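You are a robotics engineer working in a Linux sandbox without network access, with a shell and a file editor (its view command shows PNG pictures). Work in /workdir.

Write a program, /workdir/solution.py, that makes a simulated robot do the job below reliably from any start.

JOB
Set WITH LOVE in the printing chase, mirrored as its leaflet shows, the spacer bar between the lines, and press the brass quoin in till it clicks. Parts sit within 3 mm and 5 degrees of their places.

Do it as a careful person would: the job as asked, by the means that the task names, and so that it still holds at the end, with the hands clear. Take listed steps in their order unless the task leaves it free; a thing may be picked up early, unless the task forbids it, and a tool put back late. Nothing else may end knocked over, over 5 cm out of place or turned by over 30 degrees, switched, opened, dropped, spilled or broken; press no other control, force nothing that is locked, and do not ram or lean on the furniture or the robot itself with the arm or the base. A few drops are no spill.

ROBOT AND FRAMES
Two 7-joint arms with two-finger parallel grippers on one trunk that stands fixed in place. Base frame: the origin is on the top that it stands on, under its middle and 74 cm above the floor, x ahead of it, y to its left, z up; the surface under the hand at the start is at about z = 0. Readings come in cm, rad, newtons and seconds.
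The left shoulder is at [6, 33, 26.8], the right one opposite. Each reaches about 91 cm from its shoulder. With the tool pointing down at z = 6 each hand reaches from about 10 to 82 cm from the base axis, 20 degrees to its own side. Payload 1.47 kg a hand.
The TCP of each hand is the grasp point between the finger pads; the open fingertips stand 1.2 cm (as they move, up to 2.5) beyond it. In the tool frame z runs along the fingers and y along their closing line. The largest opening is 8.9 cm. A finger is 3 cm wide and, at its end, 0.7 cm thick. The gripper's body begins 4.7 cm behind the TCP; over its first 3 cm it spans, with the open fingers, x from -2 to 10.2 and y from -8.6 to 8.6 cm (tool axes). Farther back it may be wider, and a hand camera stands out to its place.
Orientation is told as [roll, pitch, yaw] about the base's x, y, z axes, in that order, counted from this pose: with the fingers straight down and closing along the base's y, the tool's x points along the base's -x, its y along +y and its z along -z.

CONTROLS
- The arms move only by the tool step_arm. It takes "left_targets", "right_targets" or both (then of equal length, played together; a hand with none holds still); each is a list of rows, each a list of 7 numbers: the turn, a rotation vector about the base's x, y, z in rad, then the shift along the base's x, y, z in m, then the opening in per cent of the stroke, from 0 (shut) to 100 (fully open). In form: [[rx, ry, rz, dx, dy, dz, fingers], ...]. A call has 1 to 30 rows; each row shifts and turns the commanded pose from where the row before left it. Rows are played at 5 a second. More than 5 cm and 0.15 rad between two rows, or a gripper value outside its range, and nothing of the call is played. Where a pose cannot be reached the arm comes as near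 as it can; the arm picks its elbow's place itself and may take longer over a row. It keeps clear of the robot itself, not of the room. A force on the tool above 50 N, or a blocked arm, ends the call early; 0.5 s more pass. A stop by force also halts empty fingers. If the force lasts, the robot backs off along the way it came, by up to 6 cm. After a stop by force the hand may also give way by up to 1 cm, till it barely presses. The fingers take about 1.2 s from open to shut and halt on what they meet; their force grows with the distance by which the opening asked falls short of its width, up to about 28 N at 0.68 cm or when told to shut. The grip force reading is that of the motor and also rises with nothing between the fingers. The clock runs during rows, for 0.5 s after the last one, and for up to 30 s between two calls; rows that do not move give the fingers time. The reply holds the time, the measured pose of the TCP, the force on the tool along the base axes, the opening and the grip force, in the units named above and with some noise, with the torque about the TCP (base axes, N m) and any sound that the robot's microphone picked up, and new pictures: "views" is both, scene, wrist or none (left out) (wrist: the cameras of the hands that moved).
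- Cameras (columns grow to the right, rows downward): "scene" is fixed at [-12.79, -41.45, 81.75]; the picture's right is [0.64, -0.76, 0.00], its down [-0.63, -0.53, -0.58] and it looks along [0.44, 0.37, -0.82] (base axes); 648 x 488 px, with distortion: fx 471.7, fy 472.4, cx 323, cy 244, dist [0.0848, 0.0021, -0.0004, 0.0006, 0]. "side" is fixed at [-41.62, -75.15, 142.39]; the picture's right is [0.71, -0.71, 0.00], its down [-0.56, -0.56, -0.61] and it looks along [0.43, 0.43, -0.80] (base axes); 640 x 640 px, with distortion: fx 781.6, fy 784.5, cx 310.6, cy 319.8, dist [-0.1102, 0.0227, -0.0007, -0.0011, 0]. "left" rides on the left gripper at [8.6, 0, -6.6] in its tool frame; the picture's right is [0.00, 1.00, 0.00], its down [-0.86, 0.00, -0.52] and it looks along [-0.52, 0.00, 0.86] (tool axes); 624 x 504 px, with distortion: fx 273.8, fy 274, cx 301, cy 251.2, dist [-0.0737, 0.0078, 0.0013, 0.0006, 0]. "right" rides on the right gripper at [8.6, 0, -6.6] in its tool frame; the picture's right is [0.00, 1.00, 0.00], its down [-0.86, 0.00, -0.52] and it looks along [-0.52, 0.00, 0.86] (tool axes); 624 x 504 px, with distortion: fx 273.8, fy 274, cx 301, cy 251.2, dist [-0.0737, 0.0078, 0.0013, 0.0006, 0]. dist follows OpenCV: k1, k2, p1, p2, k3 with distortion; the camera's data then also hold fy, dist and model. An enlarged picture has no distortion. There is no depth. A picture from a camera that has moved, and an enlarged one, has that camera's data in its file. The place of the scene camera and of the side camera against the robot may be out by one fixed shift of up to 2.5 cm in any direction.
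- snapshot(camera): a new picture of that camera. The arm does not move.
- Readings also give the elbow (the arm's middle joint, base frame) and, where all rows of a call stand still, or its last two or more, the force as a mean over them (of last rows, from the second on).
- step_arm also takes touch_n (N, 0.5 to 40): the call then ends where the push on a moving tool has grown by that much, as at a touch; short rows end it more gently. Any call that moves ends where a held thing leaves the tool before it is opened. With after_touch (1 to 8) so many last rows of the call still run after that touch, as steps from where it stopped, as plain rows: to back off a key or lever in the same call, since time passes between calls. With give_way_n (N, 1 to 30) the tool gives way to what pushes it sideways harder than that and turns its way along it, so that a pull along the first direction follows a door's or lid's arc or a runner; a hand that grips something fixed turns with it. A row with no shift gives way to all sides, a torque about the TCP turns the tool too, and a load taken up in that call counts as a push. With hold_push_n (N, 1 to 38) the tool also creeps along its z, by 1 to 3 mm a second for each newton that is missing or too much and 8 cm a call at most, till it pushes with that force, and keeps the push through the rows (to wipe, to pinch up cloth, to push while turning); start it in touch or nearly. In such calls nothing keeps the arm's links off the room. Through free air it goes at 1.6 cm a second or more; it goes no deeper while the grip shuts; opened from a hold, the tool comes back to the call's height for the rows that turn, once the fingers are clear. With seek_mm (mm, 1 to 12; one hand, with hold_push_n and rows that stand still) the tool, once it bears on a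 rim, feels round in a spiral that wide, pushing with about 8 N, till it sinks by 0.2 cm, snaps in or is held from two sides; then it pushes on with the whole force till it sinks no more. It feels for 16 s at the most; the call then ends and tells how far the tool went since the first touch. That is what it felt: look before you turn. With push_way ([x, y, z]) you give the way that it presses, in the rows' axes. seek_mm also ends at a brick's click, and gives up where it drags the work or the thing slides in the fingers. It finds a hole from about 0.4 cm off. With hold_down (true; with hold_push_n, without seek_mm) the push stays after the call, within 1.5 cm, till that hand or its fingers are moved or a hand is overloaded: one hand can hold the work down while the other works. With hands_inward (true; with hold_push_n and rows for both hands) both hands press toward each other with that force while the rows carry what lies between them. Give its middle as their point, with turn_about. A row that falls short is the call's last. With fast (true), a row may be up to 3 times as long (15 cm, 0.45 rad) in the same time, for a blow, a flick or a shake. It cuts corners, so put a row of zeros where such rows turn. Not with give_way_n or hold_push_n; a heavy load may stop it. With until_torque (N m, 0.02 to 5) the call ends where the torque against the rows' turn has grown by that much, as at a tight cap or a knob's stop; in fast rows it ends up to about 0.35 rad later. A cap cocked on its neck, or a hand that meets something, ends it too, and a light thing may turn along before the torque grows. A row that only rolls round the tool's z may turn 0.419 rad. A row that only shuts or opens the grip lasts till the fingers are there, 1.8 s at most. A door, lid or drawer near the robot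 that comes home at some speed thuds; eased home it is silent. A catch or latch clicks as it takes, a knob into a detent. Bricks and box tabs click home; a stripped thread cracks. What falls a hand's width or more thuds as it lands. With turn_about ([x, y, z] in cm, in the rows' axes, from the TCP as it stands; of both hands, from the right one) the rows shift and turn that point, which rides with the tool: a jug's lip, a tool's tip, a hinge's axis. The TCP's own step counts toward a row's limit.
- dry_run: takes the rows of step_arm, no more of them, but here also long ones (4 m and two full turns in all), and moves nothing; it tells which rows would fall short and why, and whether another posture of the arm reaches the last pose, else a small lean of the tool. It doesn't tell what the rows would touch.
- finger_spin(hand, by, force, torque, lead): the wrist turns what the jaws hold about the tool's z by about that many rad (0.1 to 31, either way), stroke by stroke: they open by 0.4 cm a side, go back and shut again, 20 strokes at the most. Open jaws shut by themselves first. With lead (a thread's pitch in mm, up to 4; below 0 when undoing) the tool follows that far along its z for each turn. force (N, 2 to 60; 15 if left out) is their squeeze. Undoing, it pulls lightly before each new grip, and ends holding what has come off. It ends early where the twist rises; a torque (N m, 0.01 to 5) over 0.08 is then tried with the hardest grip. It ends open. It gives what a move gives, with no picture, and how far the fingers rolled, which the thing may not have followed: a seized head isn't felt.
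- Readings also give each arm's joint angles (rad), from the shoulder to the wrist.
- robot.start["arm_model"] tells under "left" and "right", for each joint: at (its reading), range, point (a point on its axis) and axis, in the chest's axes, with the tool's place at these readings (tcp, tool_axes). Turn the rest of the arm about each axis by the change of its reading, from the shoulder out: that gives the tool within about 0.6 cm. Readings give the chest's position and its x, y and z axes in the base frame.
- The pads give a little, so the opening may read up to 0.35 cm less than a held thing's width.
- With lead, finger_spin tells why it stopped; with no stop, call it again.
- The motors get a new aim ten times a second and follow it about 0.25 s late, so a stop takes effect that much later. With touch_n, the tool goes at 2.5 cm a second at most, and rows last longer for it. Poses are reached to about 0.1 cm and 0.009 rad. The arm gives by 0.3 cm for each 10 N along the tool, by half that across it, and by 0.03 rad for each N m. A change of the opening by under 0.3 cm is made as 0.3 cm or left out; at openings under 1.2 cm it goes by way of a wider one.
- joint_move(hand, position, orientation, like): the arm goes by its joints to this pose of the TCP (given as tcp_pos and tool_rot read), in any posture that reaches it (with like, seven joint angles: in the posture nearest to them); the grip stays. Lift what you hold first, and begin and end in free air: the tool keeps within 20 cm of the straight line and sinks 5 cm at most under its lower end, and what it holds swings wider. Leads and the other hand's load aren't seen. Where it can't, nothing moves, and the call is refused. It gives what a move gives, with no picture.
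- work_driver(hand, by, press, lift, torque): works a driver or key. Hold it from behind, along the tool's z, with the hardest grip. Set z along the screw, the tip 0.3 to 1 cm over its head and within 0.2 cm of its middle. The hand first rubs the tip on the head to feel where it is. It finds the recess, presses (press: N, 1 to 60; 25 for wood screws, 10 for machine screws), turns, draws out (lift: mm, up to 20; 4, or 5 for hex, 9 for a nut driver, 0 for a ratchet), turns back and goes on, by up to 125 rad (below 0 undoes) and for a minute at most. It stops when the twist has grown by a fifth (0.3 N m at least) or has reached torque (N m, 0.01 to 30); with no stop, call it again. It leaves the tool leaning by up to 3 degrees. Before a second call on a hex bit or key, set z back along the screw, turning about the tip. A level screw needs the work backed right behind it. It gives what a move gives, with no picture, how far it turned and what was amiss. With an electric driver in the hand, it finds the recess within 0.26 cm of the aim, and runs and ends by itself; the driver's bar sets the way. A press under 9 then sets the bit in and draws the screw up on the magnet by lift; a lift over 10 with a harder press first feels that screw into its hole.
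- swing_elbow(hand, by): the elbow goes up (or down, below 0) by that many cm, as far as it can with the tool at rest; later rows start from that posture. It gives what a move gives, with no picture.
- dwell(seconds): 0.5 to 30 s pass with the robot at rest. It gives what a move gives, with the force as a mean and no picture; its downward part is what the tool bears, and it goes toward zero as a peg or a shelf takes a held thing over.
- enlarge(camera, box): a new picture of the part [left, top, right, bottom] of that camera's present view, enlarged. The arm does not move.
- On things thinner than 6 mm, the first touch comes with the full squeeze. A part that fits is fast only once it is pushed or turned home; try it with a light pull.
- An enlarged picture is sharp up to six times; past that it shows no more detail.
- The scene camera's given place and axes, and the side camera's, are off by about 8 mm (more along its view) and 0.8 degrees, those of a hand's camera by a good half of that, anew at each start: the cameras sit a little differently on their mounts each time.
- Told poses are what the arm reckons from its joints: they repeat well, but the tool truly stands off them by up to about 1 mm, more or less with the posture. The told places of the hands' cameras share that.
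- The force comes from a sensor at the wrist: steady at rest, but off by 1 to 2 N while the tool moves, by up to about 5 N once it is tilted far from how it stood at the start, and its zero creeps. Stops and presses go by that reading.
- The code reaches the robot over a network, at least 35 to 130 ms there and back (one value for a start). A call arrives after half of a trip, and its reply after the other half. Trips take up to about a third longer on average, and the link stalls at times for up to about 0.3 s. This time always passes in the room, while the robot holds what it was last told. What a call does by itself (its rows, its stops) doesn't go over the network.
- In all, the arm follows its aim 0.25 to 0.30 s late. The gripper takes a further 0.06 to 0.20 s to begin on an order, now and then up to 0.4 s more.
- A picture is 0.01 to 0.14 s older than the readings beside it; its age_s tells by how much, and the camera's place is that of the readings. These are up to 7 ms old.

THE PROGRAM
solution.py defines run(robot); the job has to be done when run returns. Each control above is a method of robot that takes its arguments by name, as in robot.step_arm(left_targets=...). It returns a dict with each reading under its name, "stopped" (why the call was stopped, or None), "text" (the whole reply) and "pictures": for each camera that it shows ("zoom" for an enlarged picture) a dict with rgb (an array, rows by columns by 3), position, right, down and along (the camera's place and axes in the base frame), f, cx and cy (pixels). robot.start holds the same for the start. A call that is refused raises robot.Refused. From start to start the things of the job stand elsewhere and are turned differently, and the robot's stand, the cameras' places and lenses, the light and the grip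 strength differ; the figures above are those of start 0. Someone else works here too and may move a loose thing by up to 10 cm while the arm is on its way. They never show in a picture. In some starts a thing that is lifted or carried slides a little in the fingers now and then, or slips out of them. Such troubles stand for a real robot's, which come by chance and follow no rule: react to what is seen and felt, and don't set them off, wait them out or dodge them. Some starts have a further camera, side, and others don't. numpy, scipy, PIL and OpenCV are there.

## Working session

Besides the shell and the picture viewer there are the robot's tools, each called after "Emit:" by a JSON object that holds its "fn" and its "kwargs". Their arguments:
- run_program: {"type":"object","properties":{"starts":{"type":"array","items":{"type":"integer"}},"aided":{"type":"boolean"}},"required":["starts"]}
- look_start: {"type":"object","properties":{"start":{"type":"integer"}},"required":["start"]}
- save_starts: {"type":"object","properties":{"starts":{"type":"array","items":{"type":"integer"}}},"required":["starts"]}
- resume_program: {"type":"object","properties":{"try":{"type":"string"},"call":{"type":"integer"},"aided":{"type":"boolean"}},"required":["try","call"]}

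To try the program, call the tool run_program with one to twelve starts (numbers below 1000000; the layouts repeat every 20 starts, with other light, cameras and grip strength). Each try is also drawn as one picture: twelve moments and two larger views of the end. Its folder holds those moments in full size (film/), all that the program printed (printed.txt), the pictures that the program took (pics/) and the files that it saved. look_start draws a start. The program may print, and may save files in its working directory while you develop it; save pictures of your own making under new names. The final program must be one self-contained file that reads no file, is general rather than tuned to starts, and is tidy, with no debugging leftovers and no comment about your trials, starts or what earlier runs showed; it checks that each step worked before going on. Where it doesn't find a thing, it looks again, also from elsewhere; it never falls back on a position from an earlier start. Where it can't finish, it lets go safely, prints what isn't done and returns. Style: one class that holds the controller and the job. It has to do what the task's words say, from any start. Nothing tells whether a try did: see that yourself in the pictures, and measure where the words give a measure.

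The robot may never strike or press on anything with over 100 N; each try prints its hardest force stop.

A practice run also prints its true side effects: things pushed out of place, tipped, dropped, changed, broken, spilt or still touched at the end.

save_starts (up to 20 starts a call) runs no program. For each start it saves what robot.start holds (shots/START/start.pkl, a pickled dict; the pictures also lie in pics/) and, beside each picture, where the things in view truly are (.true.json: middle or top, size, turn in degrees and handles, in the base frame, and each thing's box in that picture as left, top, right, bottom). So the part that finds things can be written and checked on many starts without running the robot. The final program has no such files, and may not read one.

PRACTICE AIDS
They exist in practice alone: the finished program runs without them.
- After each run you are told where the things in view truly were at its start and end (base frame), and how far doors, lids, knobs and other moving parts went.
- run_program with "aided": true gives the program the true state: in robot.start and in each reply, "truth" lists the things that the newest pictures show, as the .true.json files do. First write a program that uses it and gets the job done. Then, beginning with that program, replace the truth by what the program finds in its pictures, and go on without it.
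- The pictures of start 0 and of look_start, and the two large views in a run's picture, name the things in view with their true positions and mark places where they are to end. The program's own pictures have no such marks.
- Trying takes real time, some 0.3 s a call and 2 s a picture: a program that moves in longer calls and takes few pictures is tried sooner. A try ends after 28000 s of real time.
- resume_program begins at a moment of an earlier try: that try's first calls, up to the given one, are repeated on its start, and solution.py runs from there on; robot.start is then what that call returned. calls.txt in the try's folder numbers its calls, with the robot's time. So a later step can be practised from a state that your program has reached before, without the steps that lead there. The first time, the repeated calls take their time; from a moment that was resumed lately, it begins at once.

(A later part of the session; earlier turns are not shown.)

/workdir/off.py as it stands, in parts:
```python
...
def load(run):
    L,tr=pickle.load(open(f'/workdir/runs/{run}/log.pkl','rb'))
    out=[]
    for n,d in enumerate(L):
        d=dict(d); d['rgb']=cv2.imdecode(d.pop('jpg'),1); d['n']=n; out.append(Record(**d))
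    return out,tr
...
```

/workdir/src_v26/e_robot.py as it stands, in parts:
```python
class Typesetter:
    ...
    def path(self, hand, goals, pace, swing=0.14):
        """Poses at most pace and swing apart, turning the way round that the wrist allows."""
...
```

```bash
cd /workdir && sed -n 1,330p src/e_robot.py
```

```text
class Typesetter:
    """The controller and the job."""

    def __init__(self, robot):
        self.robot = robot
        self.now = robot.start
        self.aim = {hand: self.tool(hand) for hand in SIDE}
        self.jaws = {hand: STROKE for hand in SIDE}
        self.mount = {hand: np.eye(4) for hand in SIDE}
        self.shoulder = {hand: np.add(robot.start["arm_model"][hand]["point"][0], robot.start["chest position"])
                         for hand in SIDE}
        self.white = {}
        self.chase = self.chase_seen_by = self.board = self.leaflet = None
        self.parts, self.doubts, self.last_seen, self.placed = [], [], {}, set()
        self.active = self.held = None
        self.locked = False
        self.fumbles = Counter()

    # ------------------------------------------------------------ moving

    def tool(self, hand):
        axes = Rotation.from_euler("xyz", self.now[f"{hand}_tool_rot"]).as_matrix()
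        return frame(self.now[f"{hand}_tcp_pos"], axes @ FINGERS_DOWN)

    def bearing(self, hand, pose):
        way = pose[:3, 3] - self.shoulder[hand]
        return np.arctan2(way[1], way[0])

    def wrist_angle(self, hand, pose):
        """About what the last joint reads at this pose with the elbow up."""
        return SIDE[hand] * (yaw_and_lean(pose)[0] - self.bearing(hand, pose)) % (2 * np.pi) - np.pi

    def path(self, hand, goals, pace, swing=0.14):
        """Poses at most pace and swing apart, turning the way round that the wrist allows."""
        poses, wrist = [self.aim[hand]], self.now[f"{hand}_joint angles"][6]
        for goal in goals:
            start = poses[-1]
            (yaw, lean), (end_yaw, end_lean) = yaw_and_lean(start), yaw_and_lean(goal)
            spin, sweep = ((angle + np.pi) % (2 * np.pi) - np.pi for angle in (
                end_yaw - yaw, self.bearing(hand, goal) - self.bearing(hand, start)))
            wrist += SIDE[hand] * (spin - sweep)
            if abs(wrist) > np.pi and abs(spin) + abs(sweep) > 0.3:
                spin -= SIDE[hand] * np.sign(wrist) * 2 * np.pi
                wrist -= np.sign(wrist) * 2 * np.pi
            way = goal[:3, 3] - start[:3, 3]
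            count = int(max(np.linalg.norm(way) / pace, (abs(spin) + np.linalg.norm(end_lean - lean)) / swing)) + 1
            poses += [frame(start[:3, 3] + share * way, turn(lean + share * (end_lean - lean)) @ tool_axes(yaw + share * spin))
                      for share in np.arange(1, count + 1) / count]
        return poses

    def rows(self, hand, poses):
        steps = [difference(after, before) for before, after in zip(poses, poses[1:])]
        return [[*step[3:].tolist(), *(step[:3] / 100).tolist(), 100 * self.jaws[hand] / STROKE] for step in steps]

    def reaches(self, hand, goals):
        """Whether the arm can follow these goals from where it stands."""
        rows = self.rows(hand, self.path(hand, goals, 100.0, 1.2))
        try:
            return "fall short" not in self.robot.dry_run(**{f"{hand}_targets": rows})["text"]
        except self.robot.Refused:
            return False

    def play(self, hand, poses, **options):
        """Moves through the poses and listens for the quoin going home or coming out."""
        self.now = self.robot.step_arm(**{f"{hand}_targets": self.rows(hand, poses)}, **options)
        heard = self.now["text"].partition("heard:")[2]
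        self.locked = (self.locked or "snap" in heard or "click" in heard) and "pop" not in heard

    def move(self, hand, *goals, pace=4.0, **options):
        """Goes through the goals; False if the arm was stopped or fell short."""
        poses = self.path(hand, goals, pace)
        poses += poses[-1:] * (1 if options else 2)
        for first in range(0, len(poses) - 1, 30):
            piece = poses[first:first + 31]
            self.play(hand, piece, **options)
            miss = difference(piece[-1], self.tool(hand))
            if self.now["stopped"] or np.linalg.norm(miss[:3]) > 1.0 or np.linalg.norm(miss[3:]) > 0.06:
                self.aim[hand] = self.tool(hand)
                return False
            self.aim[hand] = piece[-1]
        if not options:
            self.aim[hand] = self.tool(hand)
        return True

    def home_in(self, hand, goal):
        """Goes to a pose close by, and makes up for what the arm misses it by."""
        for _ in range(3):
            if not self.move(hand, goal):
                return False
            if np.linalg.norm(difference(goal, self.tool(hand))[:3]) < 0.05:
                break
        return True

    def set_jaws(self, hand, opening):
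        self.jaws[hand] = float(np.clip(opening, 0, STROKE))
        self.play(hand, [self.aim[hand]] * 4)
        return self.now[f"{hand}_opening"]

    def lift(self, hand, height):
        return self.move(hand, shifted(self.aim[hand], max(0.0, height - self.aim[hand][2, 3]) * Z))

    def route(self, start, goal):
        """Goals that lead over the parts; the hand turns over the board, away from leaflet and trunk."""
        height = max([CARRY_Z, *(corners(block(part))[:, 2].max() + 4.6 for part in self.parts)])
        ends = [shifted(pose, max(0.0, height - pose[2, 3]) * Z) for pose in (start, goal)]
        step = difference(*ends)
        if np.linalg.norm(step[:3]) < 7 and np.linalg.norm(step[3:]) < 0.3:
            return [*ends, goal]
        depths = [carry(inverse(self.board), pose[:3, 3])[1] for pose in ends]
        inward = [shifted(pose, (np.clip(depth, -3, 4) - depth) * self.board[:3, 1]) for pose, depth in zip(ends, depths)]
        return [ends[0], *inward, ends[1], goal]

    def travel(self, hand, goal):
        self.use(hand)
        goals = self.route(self.aim[hand], goal)
        return self.reaches(hand, goals) and self.move(hand, *goals)

    def park(self, hand):
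        """Takes a hand out to its own side and sets its elbow upright."""
        side = SIDE[hand]
        goal = frame((34, side * 55, 25), tool_axes(side * 2.8))
        if not np.allclose(self.aim[hand], goal, atol=0.2):
            self.lift(hand, 12)
            at = self.aim[hand]
            inward = frame((np.clip(at[0, 3], 24, 34), *at[1:3, 3]), at[:3, :3])
            self.jaws[hand] = STROKE
            self.move(hand, inward, shifted(inward, max(0.0, 25 - at[2, 3]) * Z), goal)
        if np.abs(self.now[f"{hand}_joint angles"])[[2, 4]].max() > 0.3 or not np.allclose(self.aim[hand], goal, atol=0.5):
            like = [-side * self.bearing(hand, goal), -0.3, 0, 2.3, 0, 1.2, self.wrist_angle(hand, goal)]
            try:
                self.now = self.robot.joint_move(hand=hand, position=goal[:3, 3].tolist(),
                                                 orientation=[0, 0, side * 2.8], like=[float(q) for q in like])
                self.aim[hand] = self.tool(hand)
            except self.robot.Refused:
                print(f"The {hand} arm keeps its posture.")
        if self.active == hand:
            self.active = None

    def use(self, hand):
        """Only one hand is over the board at a time."""
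        if self.active not in (None, hand):
            self.park(self.active)
        self.active = hand

    # ------------------------------------------------------------ looking

    def look(self, hand, point=None, radius=None):
        """A sharp picture from a hand's camera: of all it sees, or of a ball round a point."""
        lens = self.robot.start["pictures"][hand]
        size = np.array(lens["rgb"].shape[1::-1])
        low, high = np.zeros(2), size
        if point is not None:
            local = carry(inverse(self.tool(hand) @ frame(CAMERA_PLACE, CAMERA_AXES) @ self.mount[hand]), point)
            flat = local[:2] / max(local[2], 1.0)
            bend = np.polyval([lens["dist"][1], lens["dist"][0], 1], flat @ flat) if "dist" in lens else 1.0
            half = size / size[1] * lens["f"] * radius / max(local[2], 1.0) * np.sqrt(1 + flat @ flat)
            half = np.clip(half, size / 12, size / 2)
            middle = np.clip(flat * bend * lens["f"] + (lens["cx"], lens["cy"]), half, size - half)
            low, high = middle - half, middle + half
        shot = self.robot.enlarge(camera=hand, box=[int(round(edge)) for edge in (*low, *high)])["pictures"]["zoom"]
        told = frame(shot["position"], Rotation.from_matrix(np.c_[shot["right"], shot["down"], shot["along"]]).as_matrix())
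        tool, opening = self.tool(hand), self.now[f"{hand}_opening"]
        view = Record(rgb=shot["rgb"], f=shot["f"], centre=np.array([shot["cx"], shot["cy"]]), told=told,
                      pose=told @ self.mount[hand], tool=tool,
                      fingers=finger_boxes(tool, opening + 0.1) + hand_boxes(tool, opening)[:1])
        if hand in self.white:
            view.labels, view.warmth = materials(view.rgb, self.white[hand])
        return view

    def vantage(self, point, yaw, distance, slant):
        """The tool's pose whose camera sees a point, slant off the vertical, clear of the fingers."""
        axes = tool_axes(yaw, 0.36 - slant)
        return frame(point - axes @ (CAMERA_PLACE + distance * np.array([-0.35, 0, 0.937])), axes)

    def locate_chase(self, hand):
        """Searches the table for the chase, from high up."""
        contents = [(inverse(self.chase) @ part.pose, block(part, 0.1)[1]) for part in self.parts if self.in_chase(part.pose[:3, 3])]
        for spot in np.array([(28, 5, 0), (28, 18, 0), (28, -10, 0), (20, 5, 0)]):
            self.lift(hand, CARRY_Z)
            self.move(hand, self.vantage(spot, SIDE[hand] * np.pi / 2, 37, 0.05))
            rough = spot_chase(self.look(hand), spot, 18, np.radians(np.arange(-180, 180, 5)))
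            yaws = heading(rough) + np.radians(np.arange(-4, 5, 2))
            chase = find_chase(self.look(hand, rough[:3, 3] + RIM_Z * Z, 12), rough[:3, 3], 3, yaws, contents)
            if chase is not None:
                return self.shift_chase(hand, chase)
        raise RuntimeError("the chase was not found")

    def calibrate(self, hand):
        """Finds how the hand's camera sits, by looking at the chase from all round."""
        self.use(hand)
        middle, sights = self.chase[:3, 3] * (1, 1, 0), []
        for height in (15, 19):
            for yaw, aside in ((1.6, -5), (1.6, 5), (0.4, 0), (1.6, 0), (2.9, 0), (4.2, 0)):
                self.move(hand, frame(middle + (aside, 0, height), tool_axes(SIDE[hand] * yaw, 0.1)))
                view = self.look(hand, middle + RIM_Z * Z, 10)
                seen = find_chase(view, middle, 3, [heading(self.chase)])
                if seen is not None:
                    sights.append((view.told, inverse(view.pose) @ seen))
            if len(sights) >= 5:
                self.mount[hand], chase, misfit = solve_mount(sights)
                if misfit < 1.5:
                    self.shift_chase(hand, chase)
                    self.board = chase
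                    self.move(hand, frame(middle + 19 * Z, tool_axes(SIDE[hand] * 1.6, 0.1)))
                    self.white[hand] = board_colour(self.look(hand), chase)
                    return
        raise RuntimeError(f"the {hand} camera could not be calibrated")

    def locate_leaflet(self, hand):
        views, yaw = [], heading(self.board) + np.pi / 2 + SIDE[hand] * 0.15
        for aside in (-9, 7, -2, -16, 12):
            goal = frame(carry(self.board, (aside * SIDE[hand], -2, 21)), tool_axes(yaw, -0.25))
            if self.travel(hand, goal):
                view = self.look(hand, carry(self.board, (0, 26, 8)), 24)
                for other in views:
                    self.leaflet = find_leaflet(other, view)
                    if self.leaflet is not None:
                        return
                views.append(view)
        print("The leaflet was not made out; keeping clear of the table behind the board.")
        self.leaflet = box(self.board @ frame((0, 18, 0), turn(np.pi / 3 * X)), (-35, 0, -0.4), (35, LEAFLET[1], 0))

    def shift_chase(self, hand, chase):
        """Takes the chase's pose as this hand sees it, and the parts in it along."""
        for part in self.parts:
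            if self.in_chase(part.pose[:3, 3]):
                part.pose = chase @ inverse(self.chase) @ part.pose
        self.chase, self.chase_seen_by = chase, hand

    def in_chase(self, point, margin=0.0):
        return (np.abs(carry(inverse(self.chase), point)[:2]) < WELL + margin).all()

    def recheck_chase(self, hand):
        """Sees the chase anew from where the hand is; False if too little of it shows at its place."""
        view = self.look(hand, self.chase[:3, 3] + RIM_Z * Z, 10)
        hiders = [block(part, 0.1) for part in self.parts]
        if self.held:
            hiders.append((view.tool @ inverse(self.held.grip), SHAPES[self.held.name].half + 0.1))
        chase, share = fit_chase(view, self.chase, np.repeat([0.2, 0.01], 3), hiders)
        if share > 0.6:
            self.shift_chase(hand, chase)
        return share > 0.6

    def overlook(self, hand):
        """Sees the whole chase from above, and searches for it if it has been moved."""
        for _ in range(3):
            self.travel(hand, self.vantage(self.chase[:3, 3], heading(self.chase) + np.pi * (hand == "left"), 24, 0.1))
            if self.recheck_chase(hand):
                return
            self.locate_chase(hand)
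        raise RuntimeError("the chase can't be made out")

    # ------------------------------------------------------------ knowing the parts

    def obstacles(self, but=None):
        board = box(self.board, (*BOARD_MIDDLE - BOARD, -1), (*BOARD_MIDDLE + BOARD, BOARD_Z - GRAZE))
        return [TABLE, board, self.leaflet, *chase_boxes(self.chase), *(block(part) for part in self.parts if part is not but)]

    def level_under(self, part):
        """The height of the table, the board, the chase's bed or the type: the highest that lies under this part."""
        solid = block(part, -0.2)
        if self.on_type(part) and part.pose[2, 3] - np.abs(upward(part.pose)) @ solid[1] > TYPE_Z - 0.3:
            return self.chase[2, 3] + TYPE_Z
        for base, middle, half, height in ((self.chase, 0, BED, self.chase[2, 3] + BED_Z), (self.board, BOARD_MIDDLE, BOARD, BOARD_Z)):
            if clearance([solid], [box(base, (*middle - half, -9), (*middle + half, 9))]) < 0:
                return height
        return 0.0

    def sight(self, view, solid, but=None):
        """A picture with a mask: 0 where something known hides this box, -1 where the name plate mimics it, else 1."""
        hiders = [(pose, half + 0.05) for pose, half in self.obstacles(but)[1:]]
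        free = open_view(view, in_front(view.pose[:3, 3], solid, view.fingers + hiders))
        free[(open_view(view, self.brasses()[:1]) == 0) & np.isin(view.labels, (WOOD, BRASS))] = -1
        return view, free

    def brasses(self):
        """The chase's name plate and the strip in its bed."""
        return [box(self.chase, (left - 0.25, near - 0.25, z), (right + 0.25, far + 0.25, z + 0.1))
                for (left, right, near, far), z in ((NAME_PLATE, RIM_Z), (BRASS_STRIP, BED_Z))]

    def unexplained(self, view):
        """The pixels with the colour of a part that nothing known accounts for."""
        sheet, half = self.leaflet
        known = [block(part, 0.2) for part in self.parts] + [box(sheet, 2.5 * Y - half, half)] + self.brasses()
        return (view.labels > 0) & (open_view(view, known + view.fingers) > 0)

    def forget(self, part):
        self.parts = [other for other in self.parts if other is not part]
        self.last_seen[part.name] = part.pose[:3, 3]

    def note(self, part):
        """A part that is seen replaces what was known of it and of its place."""
        for other in self.parts:
            if part.sure and other.sure and other.name == part.name or clearance([block(part)], [block(other)]) < -0.6:
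                self.forget(other)
        self.parts.append(part)

    def recheck(self, hand, part):
        """Brings a part's pose up to date and gives True, or forgets it if it isn't there, or leaves it if hidden."""
        view = self.look(hand, part.pose[:3, 3], np.linalg.norm(block(part)[1]) + 1.2)
        in_slot = part.sure and part.name not in LETTERS and self.is_set(part.name, 1.0, skew=0.3)
        sunk = in_slot and part.name == "spacer"
        x, y, z = np.abs(carry(inverse(self.chase), view.pose[:3, 3]))
        if sunk and (x > 6 or y > 1.5 or z < 20):
            return False  # unless it is seen whole and from above, its neighbours' edges pass for its own
        sights = [self.sight(view, block(part), part)]
        fit = fit_part(sights, part.name, part.pose, SEATED if sunk else LOOSE)
        if in_slot:  # only its top shows, so a fit that starts from its place has the benefit of the doubt
            at_place = fit_part(sights, part.name, self.chase @ PLACES[part.name], SEATED)
            fit = at_place if at_place.found and (self.locked or at_place.score > 0.93 * fit.score) else fit
        seen = fit.found and (fit.share > 0.6 or fit.sure)
        if seen:
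            fit = seated(sights, fit, self.level_under(fit), self.obstacles(part))
            part.pose, part.sure = fit.pose, part.sure or fit.sure and fit.share > 0.8
        elif fit.share > 0.5:
            self.forget(part)
        return seen

    def on_type(self, part):
        return self.in_chase(part.pose[:3, 3], 1.0) and part.pose[2, 3] > TYPE_Z + 0.3

    def covered(self, name):
        """Whether a part that was set can't be judged, as something lies on the type over it."""
        tops = [block(part) for part in self.parts if self.on_type(part)]
        if name not in self.placed or self.named(name) and not self.is_set(name, 1.0, skew=0.5):
            return False
        return clearance([(self.chase @ PLACES[name], SHAPES[name].half)], tops) < 2.0
```

```bash
cd /workdir && sed -n 330,900p src/e_robot.py
```

```text
    def recall(self, hand, names):
        """Parts that were set and then lost sight of may still be at their places; covered ones are taken on trust."""
        for name in names:
            part = Record(name=name, pose=self.chase @ PLACES[name], sure=True)
            if self.named(name) and self.covered(name):
                self.named(name).pose = part.pose
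            elif not self.named(name) and clearance([block(part)], [block(other) for other in self.parts]) > -0.4:
                self.parts.append(part)
                if not self.covered(name) and not self.recheck(hand, part):
                    self.forget(part)

    def examine(self, hand, point, radius):
        """Works out which parts make up a coloured patch: the bars and glyphs first, then plain blocks.

        Over the chase they may lie on the type. The best fit is taken first, as it may hide the others.
        """
        stacked = self.in_chase(point, 2.5)
        radius, grounds = (max(radius, 6.0), (BED_Z, TYPE_Z)) if stacked else (radius, (BOARD_Z / 2,))
        view = self.look(hand, point, radius + 1.5)
        clues = [((BROWN,), ["spacer"], 4), *[((BRASS,), ["quoin"], 1)] * int(stacked),
                 ((INK,), LETTERS, 0.7), ((WOOD, BRASS), [*LETTERS, "quoin"], 3)]
        for colours, names, least in clues:
            for _ in range(8):
                new, mask = self.unexplained(view), np.isin(view.labels, colours)
                seeds = list(patches(view, mask & new, new, least))
                if stacked and WOOD not in colours:  # the rest of a patch may lie in front of known parts
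                    seeds += [seed for seed in patches(view, mask, new, least)
                              if all(np.linalg.norm(seed[1] - place) > 0.1 for _, place, _ in seeds)]
                fits = [self.identify(view, pixel, place + stacked * 3 * Z, names, INK in colours, grounds)
                        for pixel, place, _ in seeds if np.linalg.norm(place - point) < radius + 1]
                fits = [fit for fit in fits if fit]
                if fits:
                    self.note(max(fits, key=lambda part: part.match))
                if len(fits) < (1 if stacked else 2):
                    break

    def identify(self, view, pixel, place, names, by_glyph, grounds):
        """The part whose middle or glyph shows at this pixel, if one fits and most of it is in view."""
        sights, obstacles = [self.sight(view, (frame(place), np.full(3, 0.5)))], self.obstacles()
        part = best_fit(sights, guesses(*sights[0], names, pixel, by_glyph, grounds), obstacles)
        if part.found and not part.sure:
            part = best_fit(sights, look_alikes(sights, part), obstacles)
        if part.found and part.share > 0.75:
            return seated(sights, part, self.level_under(part), obstacles)
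        return None

    def scan(self, hand, middle, radius):
        """Brings all that lies within radius of a point up to date, from where the hand is."""
        def near(point):
            return np.linalg.norm((point - middle)[:2]) < radius and point[0] > -6.5

        nearby = [part for part in self.parts if near(part.pose[:3, 3])]
        placed = [name for name in ORDER if name in self.placed and near((self.chase @ PLACES[name])[:3, 3])]
        if placed or any(self.in_chase(part.pose[:3, 3]) for part in nearby):
            self.recheck_chase(hand)
        self.recall(hand, placed)
        for part in nearby:
            trusted = self.chase_seen_by != hand or part.sure and self.covered(part.name)
            if not (trusted and self.in_chase(part.pose[:3, 3])):
                self.recheck(hand, part)
        view = self.look(hand)

        def riddles():
            new = self.unexplained(view)
            return [(point, size) for _, point, size in patches(view, new, new, 2.5) if near(point) and size < 12]

        for point, size in riddles():
            self.examine(hand, point, size)
        self.recall(hand, placed)
        self.doubts += [point for point, _ in riddles()]

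    def hands_for(self, point):
        return sorted(SIDE, key=lambda hand: -SIDE[hand] * (point[1] + 2 * SIDE.get(self.active, 0)))

    def survey(self, point, distance, radius, swing=0.0):
        """Looks straight down on a point, or from as near to that as a hand gets."""
        middle = self.board[:3, 3] + (point - self.board[:3, 3]) @ self.board[:3, 0] * self.board[:3, 0]
        hands = [hand for hand in self.hands_for(point) if hand in self.white]
        for hand, share, extra in product(hands, (0, 0.5, 1), (0, 0.8)):
            goal = self.vantage(point + share * (middle - point), SIDE[hand] * (np.pi / 2 + swing + extra), distance, 0.05)
            self.jaws[hand] = STROKE
            if room(goal, STROKE, self.obstacles()) > 2 and self.travel(hand, goal):
                return self.scan(hand, point, radius)

    def inspect(self, part):
        """Looks at a block from its sides, to learn what it is and where it has its top."""
        middle, sights, fits = part.pose[:3, 3], [], []
        hand = self.hands_for(middle)[0]
        ways = [sign * axis for axis in part.pose[:3, :3].T for sign in (1, -1) if abs(axis[2]) < 0.75]
        self.forget(part)
        obstacles = self.obstacles()
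        for way in sorted(ways, key=lambda way: -abs(way @ part.pose[:3, 2]) - 0.1 * way @ part.pose[:3, 2]):
            goal = self.vantage(middle, np.arctan2(-way[1], -way[0]), 21, 0.7)
            if room(goal, STROKE, [*obstacles, block(part)]) > 2 and self.travel(hand, goal):
                view = self.look(hand, middle, np.linalg.norm(block(part)[1]) + 1.5)
                sights.append(self.sight(view, block(part)))
                fits, new = [best_fit(sights, look_alikes(sights, part), obstacles)], self.unexplained(view)
                for pixel, _, _ in patches(view, (view.labels == INK) & new, new, 0.7) if not fits[0].sure else ():
                    fits.append(best_fit(sights, guesses(*sights[-1], LETTERS, pixel, True, [middle[2] - 1.6]), obstacles))
                fits = [fit for fit in fits if fit.found and np.linalg.norm(fit.pose[:3, 3] - middle) < 3]
                if any(fit.sure for fit in fits):
                    break
        fit = max(fits, key=lambda fit: fit.sure, default=None)
        self.note(seated(sights, fit, self.level_under(fit), obstacles) if fit else part)

    def named(self, name):
        return next((part for part in self.parts if part.name == name and part.sure), None)

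    def blanks(self, name):
        """The blocks that may turn out to be this part, the likeliest first."""
        blanks = [part for part in self.parts if not part.sure and SHAPES[part.name].material == SHAPES[name].material]
        return sorted(blanks, key=lambda part: np.abs(SHAPES[part.name].half - SHAPES[name].half).max())

    def search_spots(self):
        """Where to look for a part: at what is only guessed or unexplained, then over all the table; from three sides."""
        for swing, depth in ((0.0, 0), (0.9, -12), (-0.5, 8)):
            guessed = [part.pose[:3, 3] for part in self.parts if not part.sure]
            self.parts = [part for part in self.parts if part.sure]
            for point in guessed + [self.doubts.pop() for _ in self.doubts[:4]]:
                if clearance([(frame(point), np.zeros(3))], [block(part) for part in self.parts]) > 0.5:
                    yield point, 24, 6, swing + 0.7
            for aside in (0, -20, -40, 20, 40):
                yield carry(self.board, (aside, depth, 0)), 35, 28, swing

    def find(self, name):
        """The part, or a block that may be it."""
        if not self.named(name) and name in self.last_seen:
            self.survey(self.last_seen.pop(name), 26, 16)
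        spots = self.search_spots()
        while not self.named(name) and not self.blanks(name):
            spot = next(spots, None)
            if spot is None:
                raise RuntimeError(f"the {name} was not found")
            self.survey(*spot)
        for part in self.blanks(name):
            if not self.named(name):
                self.inspect(part)
        return self.named(name) or next(iter(self.blanks(name)), None)

    # ------------------------------------------------------------ planning

    def resting_places(self, hand, name, grip, up, but=None):
        """Poses on the hand's side of the board in which a held part can be put down, the roomiest first."""
        obstacles, places = self.obstacles(but)[2:], []
        spots = sorted(product(range(13, 31, 3), range(-6, 11, 3)), key=lambda spot: np.hypot(spot[0] - 19, spot[1] - 4))
        for yaw in SIDE[hand] * np.array([1.57, 2.35, 3.14, 0.8, 3.9, 4.7, 0.0, 5.5]):
            poses = [resting(name, grip, up, carry(self.board, (-SIDE[hand] * x, y, 0)), yaw) for x, y in spots]
            gaps = [min(2.0, 2 * room(pose @ grip, grip_width(name, grip) + 1.0, obstacles),
                        clearance([(pose, SHAPES[name].half)], obstacles)) for pose in poses]
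            places += [(gaps[k], rank, poses[k]) for rank, k in enumerate(np.argsort(np.negative(gaps), kind="stable")[:5:2])]
        return [pose for gap, _, pose in sorted(places, key=lambda place: place[1] - 2 * place[0]) if gap > 0.6]

    def destinations(self, hand, part, option):
        """Where the part may go with this grip: to its place, or to a spot from which the job goes on.

        Each comes with the grip for the move after this one.
        """
        if option.aim == SET:
            yield self.chase @ PLACES[part.name] @ inverse(option.setting), option.grip
            return
        for pose in self.resting_places(hand, part.name, option.grip, option.setting, part):
            if np.linalg.norm(difference(pose, part.pose)) > 1.0:
                onward = takings(Record(name=part.name, pose=pose, sure=True), self.obstacles(part), (SET, RIGHT))
                grips = {each.kind: each.grip for each in onward[::-1] if each.gap >= ROOMY}
                yield from ((pose, grip) for grip in grips.values() if abs(self.wrist_angle(hand, pose @ grip)) < 2.4)

    def plan(self, part, may_set):
        """The hand, the grip and the destination for a part's next move: onward if that can be done with ease.

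        A hand that can't reach may do so once its arm has been parked and set upright.
        """
        onward = (SET, RIGHT) if may_set else ()
        for aims, least, spare in ((onward, ROOMY, 1.5), ((MOVE,), ROOMY, 1.5), ((*onward, MOVE), -0.8, 0.0)):
            options = [option for option in takings(part, self.obstacles(part), aims) if option.gap >= least]
            hands = self.hands_for(part.pose[:3, 3]) if options else []
            for hand in [hand for hand in hands[:1] if hand == self.active] + hands:
                self.use(hand)
                if aims == onward:
                    options.sort(key=lambda option: -option.merit - option.aim + 0.15 * self.strain(hand, part, option))
                for option, target in self.feasible(hand, part, options, spare):
                    return hand, option, target
                self.park(hand)
        return None, None, None

    def feasible(self, hand, part, options, spare):
        """The options and destinations that this arm can follow; those that have failed before come last."""
        tried = set()
        for option in sorted(options, key=lambda option: self.fumbles[hand, part.name, option.kind]):
            if option.kind in tried or spare and self.fumbles[hand, part.name, option.kind] > 1:
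                continue
            tried.add(option.kind)
            start = part.pose @ option.grip
            if self.reaches(hand, self.tour(hand, [start], spare)):
                for target, next_grip in islice(self.destinations(hand, part, option), 10):
                    if self.reaches(hand, self.tour(hand, [start, target @ option.grip, target @ next_grip], spare)):
                        yield option, target

    def tour(self, hand, stops, spare):
        """Goals that lead from stop to stop, and at each one by spare cm toward the shoulder."""
        goals = [self.aim[hand]]
        for stop in stops:
            inward = unit((self.shoulder[hand] - stop[:3, 3]) * (1, 1, 0)) - 0.3 * Z
            goals += [*self.route(goals[-1], stop), shifted(stop, spare * inward)]
        return goals[1:]

    def strain(self, hand, part, option):
        """How near to the end of its travel the wrist comes with this grip."""
        poses = [part.pose] + [self.chase @ inverse(option.setting)] if option.aim == SET else [part.pose]
        return sum(max(0.0, abs(self.wrist_angle(hand, pose @ option.grip)) - 1.8) for pose in poses)

    # ------------------------------------------------------------ picking and putting

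    def pick(self, part, may_set):
        """Takes a part; gives the hand, the option and the destination, or None if it didn't come."""
        pending = self.undone()[:1]
        for _ in range(3):
            hand, option, target = self.plan(part, may_set)
            planned = part.pose
            if hand is None:
                return self.look_afresh(part)
            self.jaws[hand] = option.opening
            if not self.travel(hand, backed(planned @ option.grip, 6)):
                self.fumbles[hand, part.name, option.kind] += 1
                self.park(hand)
                continue
            self.scan(hand, planned[:3, 3], 8)
            if not any(other is part for other in self.parts) or self.belongs(part) and self.undone()[:1] != pending:
                return None
            tool, step = part.pose @ option.grip, difference(part.pose, planned)
            if (np.linalg.norm(step[:3]) < 1.0 and np.linalg.norm(step[3:]) < 0.15
                    and room(tool, option.opening, self.obstacles(part)) > min(option.gap, ROOMY) - 0.12):
                break
        else:
            return None
        self.move(hand, backed(tool, 3))
        down = self.move(hand, tool, pace=0.5, touch_n=6) or np.linalg.norm(difference(tool, self.tool(hand))[:3]) < 0.2
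        width = grip_width(part.name, option.grip)
        opening = self.set_jaws(hand, width - 1.0) if down else 0.0
        if part.sure and part.name in NEARLY_SQUARE and 0.1 < abs(opening - width) < 0.3:
            part.pose, opening = part.pose @ NEARLY_SQUARE[part.name], 0.0  # by its width, it lies a quarter turn round
        if opening > width - 0.6:
            self.forget(part)
            self.held = Record(name=part.name, sure=part.sure, grip=option.grip, width=width)
            self.move(hand, backed(tool, 2.5), pace=1.0)
            self.lift(hand, max(CARRY_Z, tool[2, 3] + 4))
            if self.see_held(hand):
                return hand, option, target
        else:
            self.set_jaws(hand, option.opening)
            self.move(hand, backed(self.aim[hand], 6), pace=2.0)
            self.scan(hand, planned[:3, 3], 12)
        self.fumbles[hand, part.name, option.kind] += 1
        return None

    def look_afresh(self, part):
        """A part that no hand can take may have been misjudged: it is seen anew, from another side each time."""
        self.fumbles["reach", part.name] += 1
        if self.fumbles["reach", part.name] > 3:
            raise RuntimeError(f"no hand can take the {part.name}")
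        self.forget(part)
        self.survey(part.pose[:3, 3], 22, 8, 0.7 * self.fumbles["reach", part.name])

    def holds(self, hand):
        return self.now[f"{hand}_opening"] > self.held.width - 0.7

    def see_held(self, hand):
        """Measures how the part sits in the fingers; False if it has left them."""
        held, shape = self.held, SHAPES[self.held.name]
        expected = self.tool(hand) @ inverse(held.grip)
        self.last_seen[held.name] = expected[:3, 3] * (1, 1, 0)
        if not self.holds(hand):
            self.held = None
            return False
        view = self.look(hand, expected[:3, 3], np.linalg.norm(shape.half) + 1.2)
        sights = [self.sight(view, (expected, shape.half))]
        axes = np.kron(np.eye(2), view.tool[:3, :3])
        spread = axes @ np.diag(1 / np.square([0.5, 0.15, 0.5, 0.02, 0.3, 0.02])) @ axes.T
        slid = np.array([nudged(expected, axes @ (x, 0, z, 0, tip, 0)) for x, z, tip in product(
            np.arange(-1.2, 1.3, 0.3), np.arange(-0.6, 1.0, 0.3), np.arange(-0.6, 0.7, 0.2))])
        rays, seen = patch(*sights[0], expected[:3, 3], np.linalg.norm(shape.half) + 1.0, 0.15)
        likeliest = slid[gain(appearance(shape, slid, view.pose[:3, 3], rays), as_shown(shape, seen)).argmax()]
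        fit = max((fit_part(sights, held.name, pose, spread) for pose in (expected, likeliest)), key=lambda fit: (fit.found, fit.match))
        held.seen = fit.found
        if fit.found:
            held.grip = inverse(fit.pose) @ view.tool
        return True

    def feel(self, hand, way, length, force=6):
        """Goes gently along a way till it touches, then takes the load off; gives how far short it stopped."""
        goal = shifted(self.aim[hand], max(length, 0.0) * way)
        self.move(hand, goal, pace=0.3, touch_n=force)
        short = (goal[:3, 3] - self.tool(hand)[:3, 3]) @ way
        if short > 0.04:
            past = (self.aim[hand][:3, 3] - self.tool(hand)[:3, 3]) @ way
            self.move(hand, shifted(self.aim[hand], -(past + (0.08 if way[2] < -0.7 else 0.02)) * way))
        return short

    def lower(self, hand, end, legs, height):
        """Follows a way in to the tool's end pose, stopping height above it; False if it is blocked."""
        for axis, stop in legs:
            way = self.chase[:3, :3] @ axis
            at = (self.aim[hand][:3, 3] - end[:3, 3]) @ way
            if axis is not Z:
                self.feel(hand, way, stop - at)
            elif self.feel(hand, -way, at - max(stop, height)) > 0.5:
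                return False
        return True

    def let_go(self, hand):
        """Opens just enough to free the part, rises, and looks at how it lies."""
        held, self.held = self.held, None
        part = Record(name=held.name, sure=held.sure, pose=self.tool(hand) @ inverse(held.grip))
        self.set_jaws(hand, max(held.width, self.now[f"{hand}_opening"]) + 0.5)
        self.move(hand, backed(self.aim[hand], 2.5), pace=1.0)
        self.jaws[hand] = STROKE
        self.move(hand, backed(self.aim[hand], 5))
        self.parts.append(part)
        self.scan(hand, part.pose[:3, 3], 4)

    def set_in(self, hand, twin):
        """Brings the held part to its place in the chase; False if it is still in the hand."""
        held = self.held
        start, legs = way_in(held.name, self.is_set("spacer", 1.0))

        def tool_at(shift):
            return self.chase @ shifted(PLACES[held.name], shift) @ inverse(twin) @ held.grip

        overlooked = False
        for _ in range(4):
            arrived = self.travel(hand, tool_at(start))
            if not self.see_held(hand):
                return True
            if not arrived:
                continue
            if not held.seen:
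                break
            if not self.recheck_chase(hand) and not overlooked:
                self.overlook(hand)
                overlooked = True
                continue
            height = release_height(tool_at(start * (Y if held.name == "spacer" else 0 * Y)), held.width, self.obstacles())
            if height > (0.45 if self.fumbles[held.name] < 2 else 1.1):
                break
            if self.home_in(hand, tool_at(start)) and self.lower(hand, tool_at(0), legs, height) and self.holds(hand):
                self.placed.add(held.name)
                self.let_go(hand)
                return True
            self.feel(hand, -self.chase[:3, 0], 0.15)  # off the neighbour, which would be dragged up
            self.lift(hand, tool_at(start)[2, 3])
        self.fumbles[held.name] += 1
        return False

    def set_aside(self, hand, *planned):
        """Puts the held part down on the board: as planned, or else at any free spot that the hand gets to."""
        def has_room(pose):
            """A part that has turned in the fingers may ask for a hand that lies too low."""
            tool = shifted(pose @ held.grip, Z)
            return tool[2, 2] < -0.3 and clearance(hand_boxes(tool, held.width), [BOARD_LEVEL, *self.obstacles()]) > 0

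        held = self.held
        ups = [upward(pose) for pose in (*planned, frame(axes=FINGERS_DOWN) @ inverse(held.grip))]
        others = (pose for up in ups for pose in self.resting_places(hand, held.name, held.grip, up))
        for target in filter(has_room, chain(planned, others)):
            arrived = self.travel(hand, shifted(target @ held.grip, 4 * Z))
            if arrived or not self.holds(hand):
                break
        else:
            arrived = False
        if self.see_held(hand):
            if arrived and has_room(target):
                self.move(hand, shifted(target @ held.grip, 3 * Z))
            lowest = corners((self.aim[hand] @ inverse(held.grip), SHAPES[held.name].half))[:, 2].min()
            self.feel(hand, -Z, lowest - BOARD_Z + 0.2)
            self.let_go(hand)

    # ------------------------------------------------------------ the job

    def is_set(self, name, leeway=0.25, short=np.zeros(3), skew=0.06):
        """Whether a part is at its place, or anywhere between there and short of it."""
        part = self.named(name)
        if part is None:
            return False
        pose = inverse(self.chase) @ part.pose
        back = np.clip((pose - PLACES[name])[:3, 3] @ unit(short), 0, np.linalg.norm(short))
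        away, askew = misplacement(name, shifted(pose, -back * unit(short)))
        return away < leeway and askew < skew

    def belongs(self, part):
        return part.sure and part.name in ORDER and self.is_set(part.name, 1.0)

    def review(self, hand=None):
        """Rises, and looks at the chase and all that is in it."""
        hand = hand or self.active or "left"
        self.lift(hand, CARRY_Z)
        self.jaws[hand] = STROKE
        self.overlook(hand)
        self.scan(hand, self.chase[:3, 3], 9)

    def poise(self, hand, x, y, z):
        """Brings the shut fingertips to a point in the chase's frame."""
        self.jaws[hand] = 0.0
        goal = self.chase @ frame((x, y, z + fingertip(0)), tool_axes(np.pi * (hand == "left")))
        return self.travel(hand, goal) and self.home_in(hand, goal)

    def outline(self, name):
        """A part's corners in the chase's frame."""
        return carry(inverse(self.chase), corners(block(self.named(name))))

    def push_spacer(self, hand):
        """Slides the spacer up to the first line with the shut fingers."""
        spacer, place = self.named("spacer"), PLACES["spacer"][:3, 3]
        near = (self.outline("spacer")[:, 1].min() - WELL[1]) / 2
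        if self.poise(hand, place[0], near, 5.0) and self.feel(hand, -Z, 3.0) < 0.2:
            self.feel(hand, self.chase[:3, 1], place[1] - SHAPES["spacer"].half[1] - 0.5 - near)
            self.move(hand, shifted(self.aim[hand], -0.3 * self.chase[:3, 1]))
            spacer.pose = shifted(spacer.pose, (place[1] - self.outline("spacer")[:, 1].mean()) * self.chase[:3, 1])
        self.review(hand)

    def press_quoin(self):
        """Proofreads, then presses on the quoin's top with the shut fingers, harder each time, till it clicks."""
        hand = "left"
        self.review(hand)
        if self.undone():
            return
        if self.poise(hand, PLACES["quoin"][0, 3] - 1.0, 0.0, self.outline("quoin")[:, 2].max() + 1.5):
            self.move(hand, shifted(self.aim[hand], -2.2 * Z), pace=0.3, touch_n=4)
            for force in (15, 25, 35):
                if not self.locked:
                    self.play(hand, [self.aim[hand]] * 11, hold_push_n=force)
                    self.aim[hand] = self.tool(hand)
        self.review(hand)
        if self.undone():
            self.review("right")

    def in_the_way(self, name):
        """The parts that have to leave the chase before this one can be set: strays, and those that come after it."""
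        later = ORDER[ORDER.index(name) + 1:]
        if name in LINES[0]:
            later = [other for other in later if other in LINES[0] or other == "quoin"]
        well = box(self.chase, (*-WELL, BED_Z), (*WELL, 7))
        inside = [part for part in self.parts if clearance([block(part)], [well]) < -0.1]
        strays = [part for part in inside if self.on_type(part) or not self.belongs(part) and part is not self.named(name)]
        followers = [part for other in later[::-1] for part in inside if part.name == other]
        return sorted(strays, key=lambda part: -part.pose[2, 3]) + followers

    def advance(self, name):
        """Makes one move toward getting a part into its place. The chase is looked over before and after it is cleared."""
        if self.in_the_way(name):
            self.review()
            if self.undone()[:1] == [name] and self.in_the_way(name):
                self.transfer(self.in_the_way(name)[0], may_set=False)
                if not self.in_the_way(name):
                    self.review()
        elif name == "spacer" and self.is_set(name, 0.25, -2.0 * Y, 0.2):
            self.push_spacer(self.active or "left")
        else:
            self.transfer(self.find(name), may_set=True)

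    def transfer(self, part, may_set):
        """Takes a part and puts it into its place if it may and can, else down on the board."""
        taken = part and self.pick(part, may_set)
        if taken:
            hand, option, target = taken
            if option.aim != SET:
                self.set_aside(hand, target)
            elif not self.set_in(hand, option.setting):
                self.fumbles[hand, part.name, option.kind] += 1
                self.set_aside(hand)

    def prepare(self):
        self.park("right")
        self.park("left")
        self.use("left")
        self.locate_chase("left")
        self.calibrate("left")
        self.locate_leaflet("left")
        for aside in (-4, -30):
            self.survey(carry(self.board, (aside, -2, 0)), 35, 24)
        self.calibrate("right")
        for aside in (10, 30):
            self.survey(carry(self.board, (aside, -2, 0)), 35, 24)

    def undone(self):
        """The parts that aren't at their places. The quoin may stand proud till it is pressed; it pins the spacer."""
        slack = {"quoin": 0.8 * Z * (not self.locked), "spacer": -X if self.is_set("quoin", 1.0) else -0.1 * X}
        return [name for name in ORDER if not self.is_set(name, short=slack.get(name, np.zeros(3)))]

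    def work(self):
        self.prepare()
        attempts = Counter()
        while self.undone() or not self.locked:
            name = next(iter(self.undone()), "the press")
            attempts[name] += 1
            if attempts[name] > 20:
                raise RuntimeError(f"too many attempts at {name}")
            if name in ORDER:
                self.advance(name)
            else:
                self.press_quoin()

    def run(self):
        try:
            self.work()
        except Exception as trouble:  # whatever went wrong, the hand has to let go and get clear
            print(f"Stopped: {trouble}.")
            if self.held:
                self.set_aside(self.active)
        if self.active:
            self.park(self.active)
        if self.chase is None or self.undone() or not self.locked:
            print("Not set:", ", ".join(self.undone()) or "nothing", "- the quoin is", "locked." if self.locked else "not locked.")
        else:
            print("WITH LOVE is set and the quoin is locked.")


def run(robot):
    Typesetter(robot).run()
```

```bash
cd /workdir && ls runs/039_start919/pics | tail -32 | tr '\n' ' '; echo; cat runs/039_start919/pics/959_zoom.json | head -60 | tr -d ' \n'
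```

```text
934_zoom.json 934_zoom.png 935_zoom.json 935_zoom.png 936_zoom.json 936_zoom.png 947_zoom.json 947_zoom.png 948_zoom.json 948_zoom.png 949_zoom.json 949_zoom.png 950_zoom.json 950_zoom.png 951_zoom.json 951_zoom.png 952_zoom.json 952_zoom.png 953_zoom.json 953_zoom.png 954_zoom.json 954_zoom.png 955_zoom.json 955_zoom.png 956_zoom.json 956_zoom.png 957_zoom.json 957_zoom.png 958_zoom.json 958_zoom.png 959_zoom.json 959_zoom.png 
{"position":[30.07,-4.17,23.92],"right":[-1.0,0.005,0.0004],"down":[0.0049,0.9606,0.2778],"along":[0.001,0.2778,-0.9606],"f":231.8,"cx":300.6,"cy":252.8,"age_s":0.046}
```

```bash
cd /workdir && cat > fin1.py <<'EOF'
import glob, json, os, re, numpy as np
from PIL import Image, ImageDraw
runs = sorted(glob.glob('runs/038_*')+glob.glob('runs/039_*'))
tiles=[]
for d in runs:
    ns=sorted(int(os.path.basename(p).split('_')[0]) for p in glob.glob(d+'/pics/*_zoom.png'))
    k=len(ns)-1
    while ns[k-1]==ns[k]-1: k-=1
    im=Image.open(f'{d}/pics/{ns[k]:03d}_zoom.png').convert('RGB')
    w,h=im.size
    im=im.crop((int(w*.14),int(h*.14),int(w*.86),int(h*.86))).rotate(180).resize((400,323),Image.LANCZOS)
    ImageDraw.Draw(im).text((4,4),d[-3:],fill=(255,0,0))
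    tiles.append(im)
M=Image.new('RGB',(1600,323*3))
for i,t in enumerate(tiles): M.paste(t,(400*(i%4),323*(i//4)))
M.save('v/final_ten.png')
EOF
python fin1.py; python - <<'EOF'
import glob, json, os
d='/workdir/runs/039_start917'
for p in sorted(glob.glob(d+'/pics/*_zoom.json'))[60:110]:
    j=json.load(open(p)); print(os.path.basename(p)[:3], j['position'], j['along'], j['f'], j['cx'], j['cy'])
EOF
sed -n 100,200p runs/039_start917/calls.txt | tr '\n' ';'
```

```text
184 [43.06, 1.58, 15.13] [-0.0011, -0.5152, -0.8571] 896.0 314.0 -8.9
187 [32.09, 11.69, 15.0] [0.0014, -0.507, -0.862] 895.6 307.0 -12.0
188 [32.09, 11.69, 15.0] [0.0015, -0.507, -0.862] 331.6 368.4 227.8
203 [32.36, 11.37, 19.02] [0.0035, -0.523, -0.8523] 419.6 375.6 295.6
204 [32.36, 11.38, 19.01] [0.0035, -0.523, -0.8523] 1262.1 307.4 131.4
205 [32.36, 11.37, 19.01] [0.0034, -0.523, -0.8523] 1437.3 306.7 276.6
206 [32.36, 11.37, 19.01] [0.0035, -0.523, -0.8523] 231.8 300.6 252.8
211 [29.46, -2.58, 16.85] [-0.5088, -0.0844, -0.8567] 1209.6 312.1 250.3
212 [29.46, -2.58, 16.85] [-0.5088, -0.0844, -0.8568] 231.8 300.6 252.8
219 [29.42, -2.54, 15.27] [-0.5078, -0.0878, -0.857] 807.4 313.9 46.5
222 [32.1, 13.23, 14.43] [0.0024, -0.5335, -0.8458] 810.9 309.3 42.6
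223 [32.09, 13.24, 14.44] [0.0024, -0.5335, -0.8458] 343.0 369.4 196.6
237 [32.47, 12.67, 19.08] [-0.0022, -0.5149, -0.8573] 444.4 376.0 262.9
238 [32.47, 12.68, 19.07] [-0.0023, -0.515, -0.8572] 1491.5 303.6 181.3
239 [32.47, 12.67, 19.06] [-0.0024, -0.515, -0.8572] 1293.0 304.7 302.9
240 [32.47, 12.67, 19.06] [-0.0023, -0.5151, -0.8572] 231.8 300.6 252.8
248 [39.81, 33.47, 16.97] [-0.5151, 0.0409, -0.8561] 1399.1 187.2 -19.7
249 [39.82, 33.47, 16.98] [-0.5151, 0.0409, -0.8562] 1239.6 344.6 358.4
250 [39.82, 33.46, 16.98] [-0.5151, 0.0409, -0.8562] 231.8 300.6 252.8
256 [39.79, 33.37, 16.98] [-0.5087, 0.0465, -0.8597] 1383.9 183.0 -24.5
257 [39.8, 33.37, 16.97] [-0.5087, 0.0466, -0.8597] 1239.6 344.4 349.1
258 [39.8, 33.36, 16.97] [-0.5088, 0.0466, -0.8596] 231.8 300.6 252.8
259 [39.8, 33.37, 16.97] [-0.5088, 0.0466, -0.8596] 976.0 -85.5 253.2
264 [38.4, 25.5, 16.94] [-0.5129, 0.0444, -0.8573] 1312.5 686.1 21.4
265 [38.39, 25.5, 16.94] [-0.5129, 0.0445, -0.8573] 1275.7 345.3 292.8
267 [38.39, 25.5, 16.94] [-0.5128, 0.0446, -0.8573] 231.8 300.6 252.8
273 [38.41, 25.47, 15.23] [-0.5145, 0.0522, -0.8558] 902.0 344.9 77.9
276 [32.32, 15.92, 14.71] [-0.0023, -0.5242, -0.8516] 902.0 351.7 74.4
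277 [32.32, 15.92, 14.71] [-0.0024, -0.5242, -0.8516] 405.7 383.1 152.9
292 [32.48, 15.57, 19.25] [0.0027, -0.5255, -0.8508] 510.2 390.5 225.2
293 [32.48, 15.57, 19.25] [0.0023, -0.5256, -0.8507] 1488.3 350.6 208.7
294 [32.47, 15.57, 19.25] [0.0023, -0.5256, -0.8507] 1351.9 349.7 360.3
295 [32.47, 15.58, 19.25] [0.0024, -0.5255, -0.8508] 231.8 300.6 252.8
304 [49.58, -23.19, 16.11] [-0.4752, 0.1981, -0.8573] 613.3 308.7 262.0
305 [49.57, -23.19, 16.1] [-0.4753, 0.198, -0.8573] 231.8 300.6 252.8
311 [49.42, -23.32, 15.22] [-0.4817, 0.1957, -0.8542] 392.9 313.6 148.7
315 [28.12, 11.34, 14.02] [0.0021, -0.5283, -0.849] 394.3 312.7 150.1
316 [28.12, 11.33, 14.02] [0.0021, -0.5284, -0.8489] 306.8 260.8 233.7
326 [28.41, 10.87, 18.67] [-0.0001, -0.514, -0.8578] 410.3 268.0 296.2
327 [28.41, 10.87, 18.67] [-0.0002, -0.5139, -0.8579] 662.3 309.7 298.1
328 [28.41, 10.87, 18.66] [-0.0004, -0.5138, -0.8579] 231.8 300.6 252.8
342 [30.06, 5.28, 23.91] [0.0025, -0.2748, -0.9616] 490.0 313.6 348.2
343 [30.06, 5.28, 23.91] [0.0025, -0.2748, -0.9615] 490.0 313.6 348.2
344 [30.06, 5.28, 23.91] [0.0025, -0.2748, -0.9616] 1365.1 160.3 232.5
345 [30.06, 5.28, 23.91] [0.0026, -0.2749, -0.9615] 1582.4 130.2 428.6
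346 [30.06, 5.28, 23.91] [0.0026, -0.2748, -0.9616] 1389.4 145.9 539.3
347 [30.06, 5.28, 23.91] [0.0025, -0.2749, -0.9615] 1241.8 159.3 690.0
348 [30.06, 5.28, 23.91] [0.0025, -0.2748, -0.9615] 781.5 312.3 370.9
349 [30.06, 5.28, 23.91] [0.0026, -0.2748, -0.9615] 231.8 300.6 252.8
354 [35.97, -25.23, 17.16] [-0.4669, -0.2233, -0.8557] 1235.2 309.7 298.4
100 187.5 s step_arm;101 190.6 s step_arm;102 191.8 s step_arm;103 193.2 s step_arm;104 194.8 s step_arm;105 196.2 s step_arm;106 196.3 s enlarge;107 196.8 s enlarge;108 197.2 s dry_run;109 197.3 s dry_run;110 197.4 s dry_run;111 200.0 s step_arm;112 200.0 s enlarge;113 200.6 s enlarge;114 201.1 s enlarge;115 202.7 s step_arm;116 204.7 s step_arm;117 206.5 s step_arm;118 208.1 s step_arm;119 209.3 s step_arm;120 209.4 s enlarge;121 210.6 s dry_run;122 213.6 s step_arm;123 213.7 s enlarge;124 214.6 s enlarge;125 216.2 s step_arm;126 217.4 s step_arm;127 218.7 s step_arm;128 221.5 s step_arm;129 222.7 s step_arm;130 223.9 s step_arm;131 225.5 s step_arm;132 226.7 s step_arm;133 227.9 s step_arm;134 229.1 s step_arm;135 230.5 s step_arm;136 232.1 s step_arm;137 233.5 s step_arm;138 233.6 s enlarge;139 233.8 s enlarge;140 234.4 s enlarge;141 235.8 s step_arm;142 241.0 s step_arm;143 244.0 s joint_move;144 244.0 s dry_run;145 244.1 s dry_run;146 244.2 s dry_run;147 249.8 s step_arm;148 249.8 s enlarge;149 250.7 s enlarge;150 252.1 s step_arm;151 254.1 s step_arm;152 255.9 s step_arm;153 257.5 s step_arm;154 258.7 s step_arm;155 258.7 s enlarge;156 259.3 s dry_run;157 262.1 s step_arm;158 262.1 s enlarge;159 262.8 s enlarge;160 264.2 s step_arm;161 265.4 s step_arm;162 266.6 s step_arm;163 269.6 s step_arm;164 270.8 s step_arm;165 272.0 s step_arm;166 273.2 s step_arm;167 274.4 s step_arm;168 275.4 s step_arm;169 276.8 s step_arm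;170 278.4 s step_arm;171 279.9 s step_arm;172 280.0 s enlarge;173 280.2 s enlarge;174 280.8 s enlarge;175 281.4 s enlarge;176 282.0 s dry_run;177 282.1 s dry_run;178 282.1 s dry_run;179 286.9 s step_arm;180 287.0 s enlarge;181 287.3 s enlarge;182 288.7 s step_arm;183 290.9 s step_arm;184 292.7 s step_arm;185 294.3 s step_arm;186 295.5 s step_arm;187 295.6 s enlarge;188 296.4 s dry_run;189 300.6 s step_arm;190 300.7 s enlarge;191 301.5 s enlarge;192 302.9 s step_arm;193 304.1 s step_arm;194 305.3 s step_arm;195 308.3 s step_arm;196 309.5 s step_arm;197 310.8 s step_arm;198 312.1 s step_arm;199 313.2 s step_arm;200 314.2 s step_arm;
```

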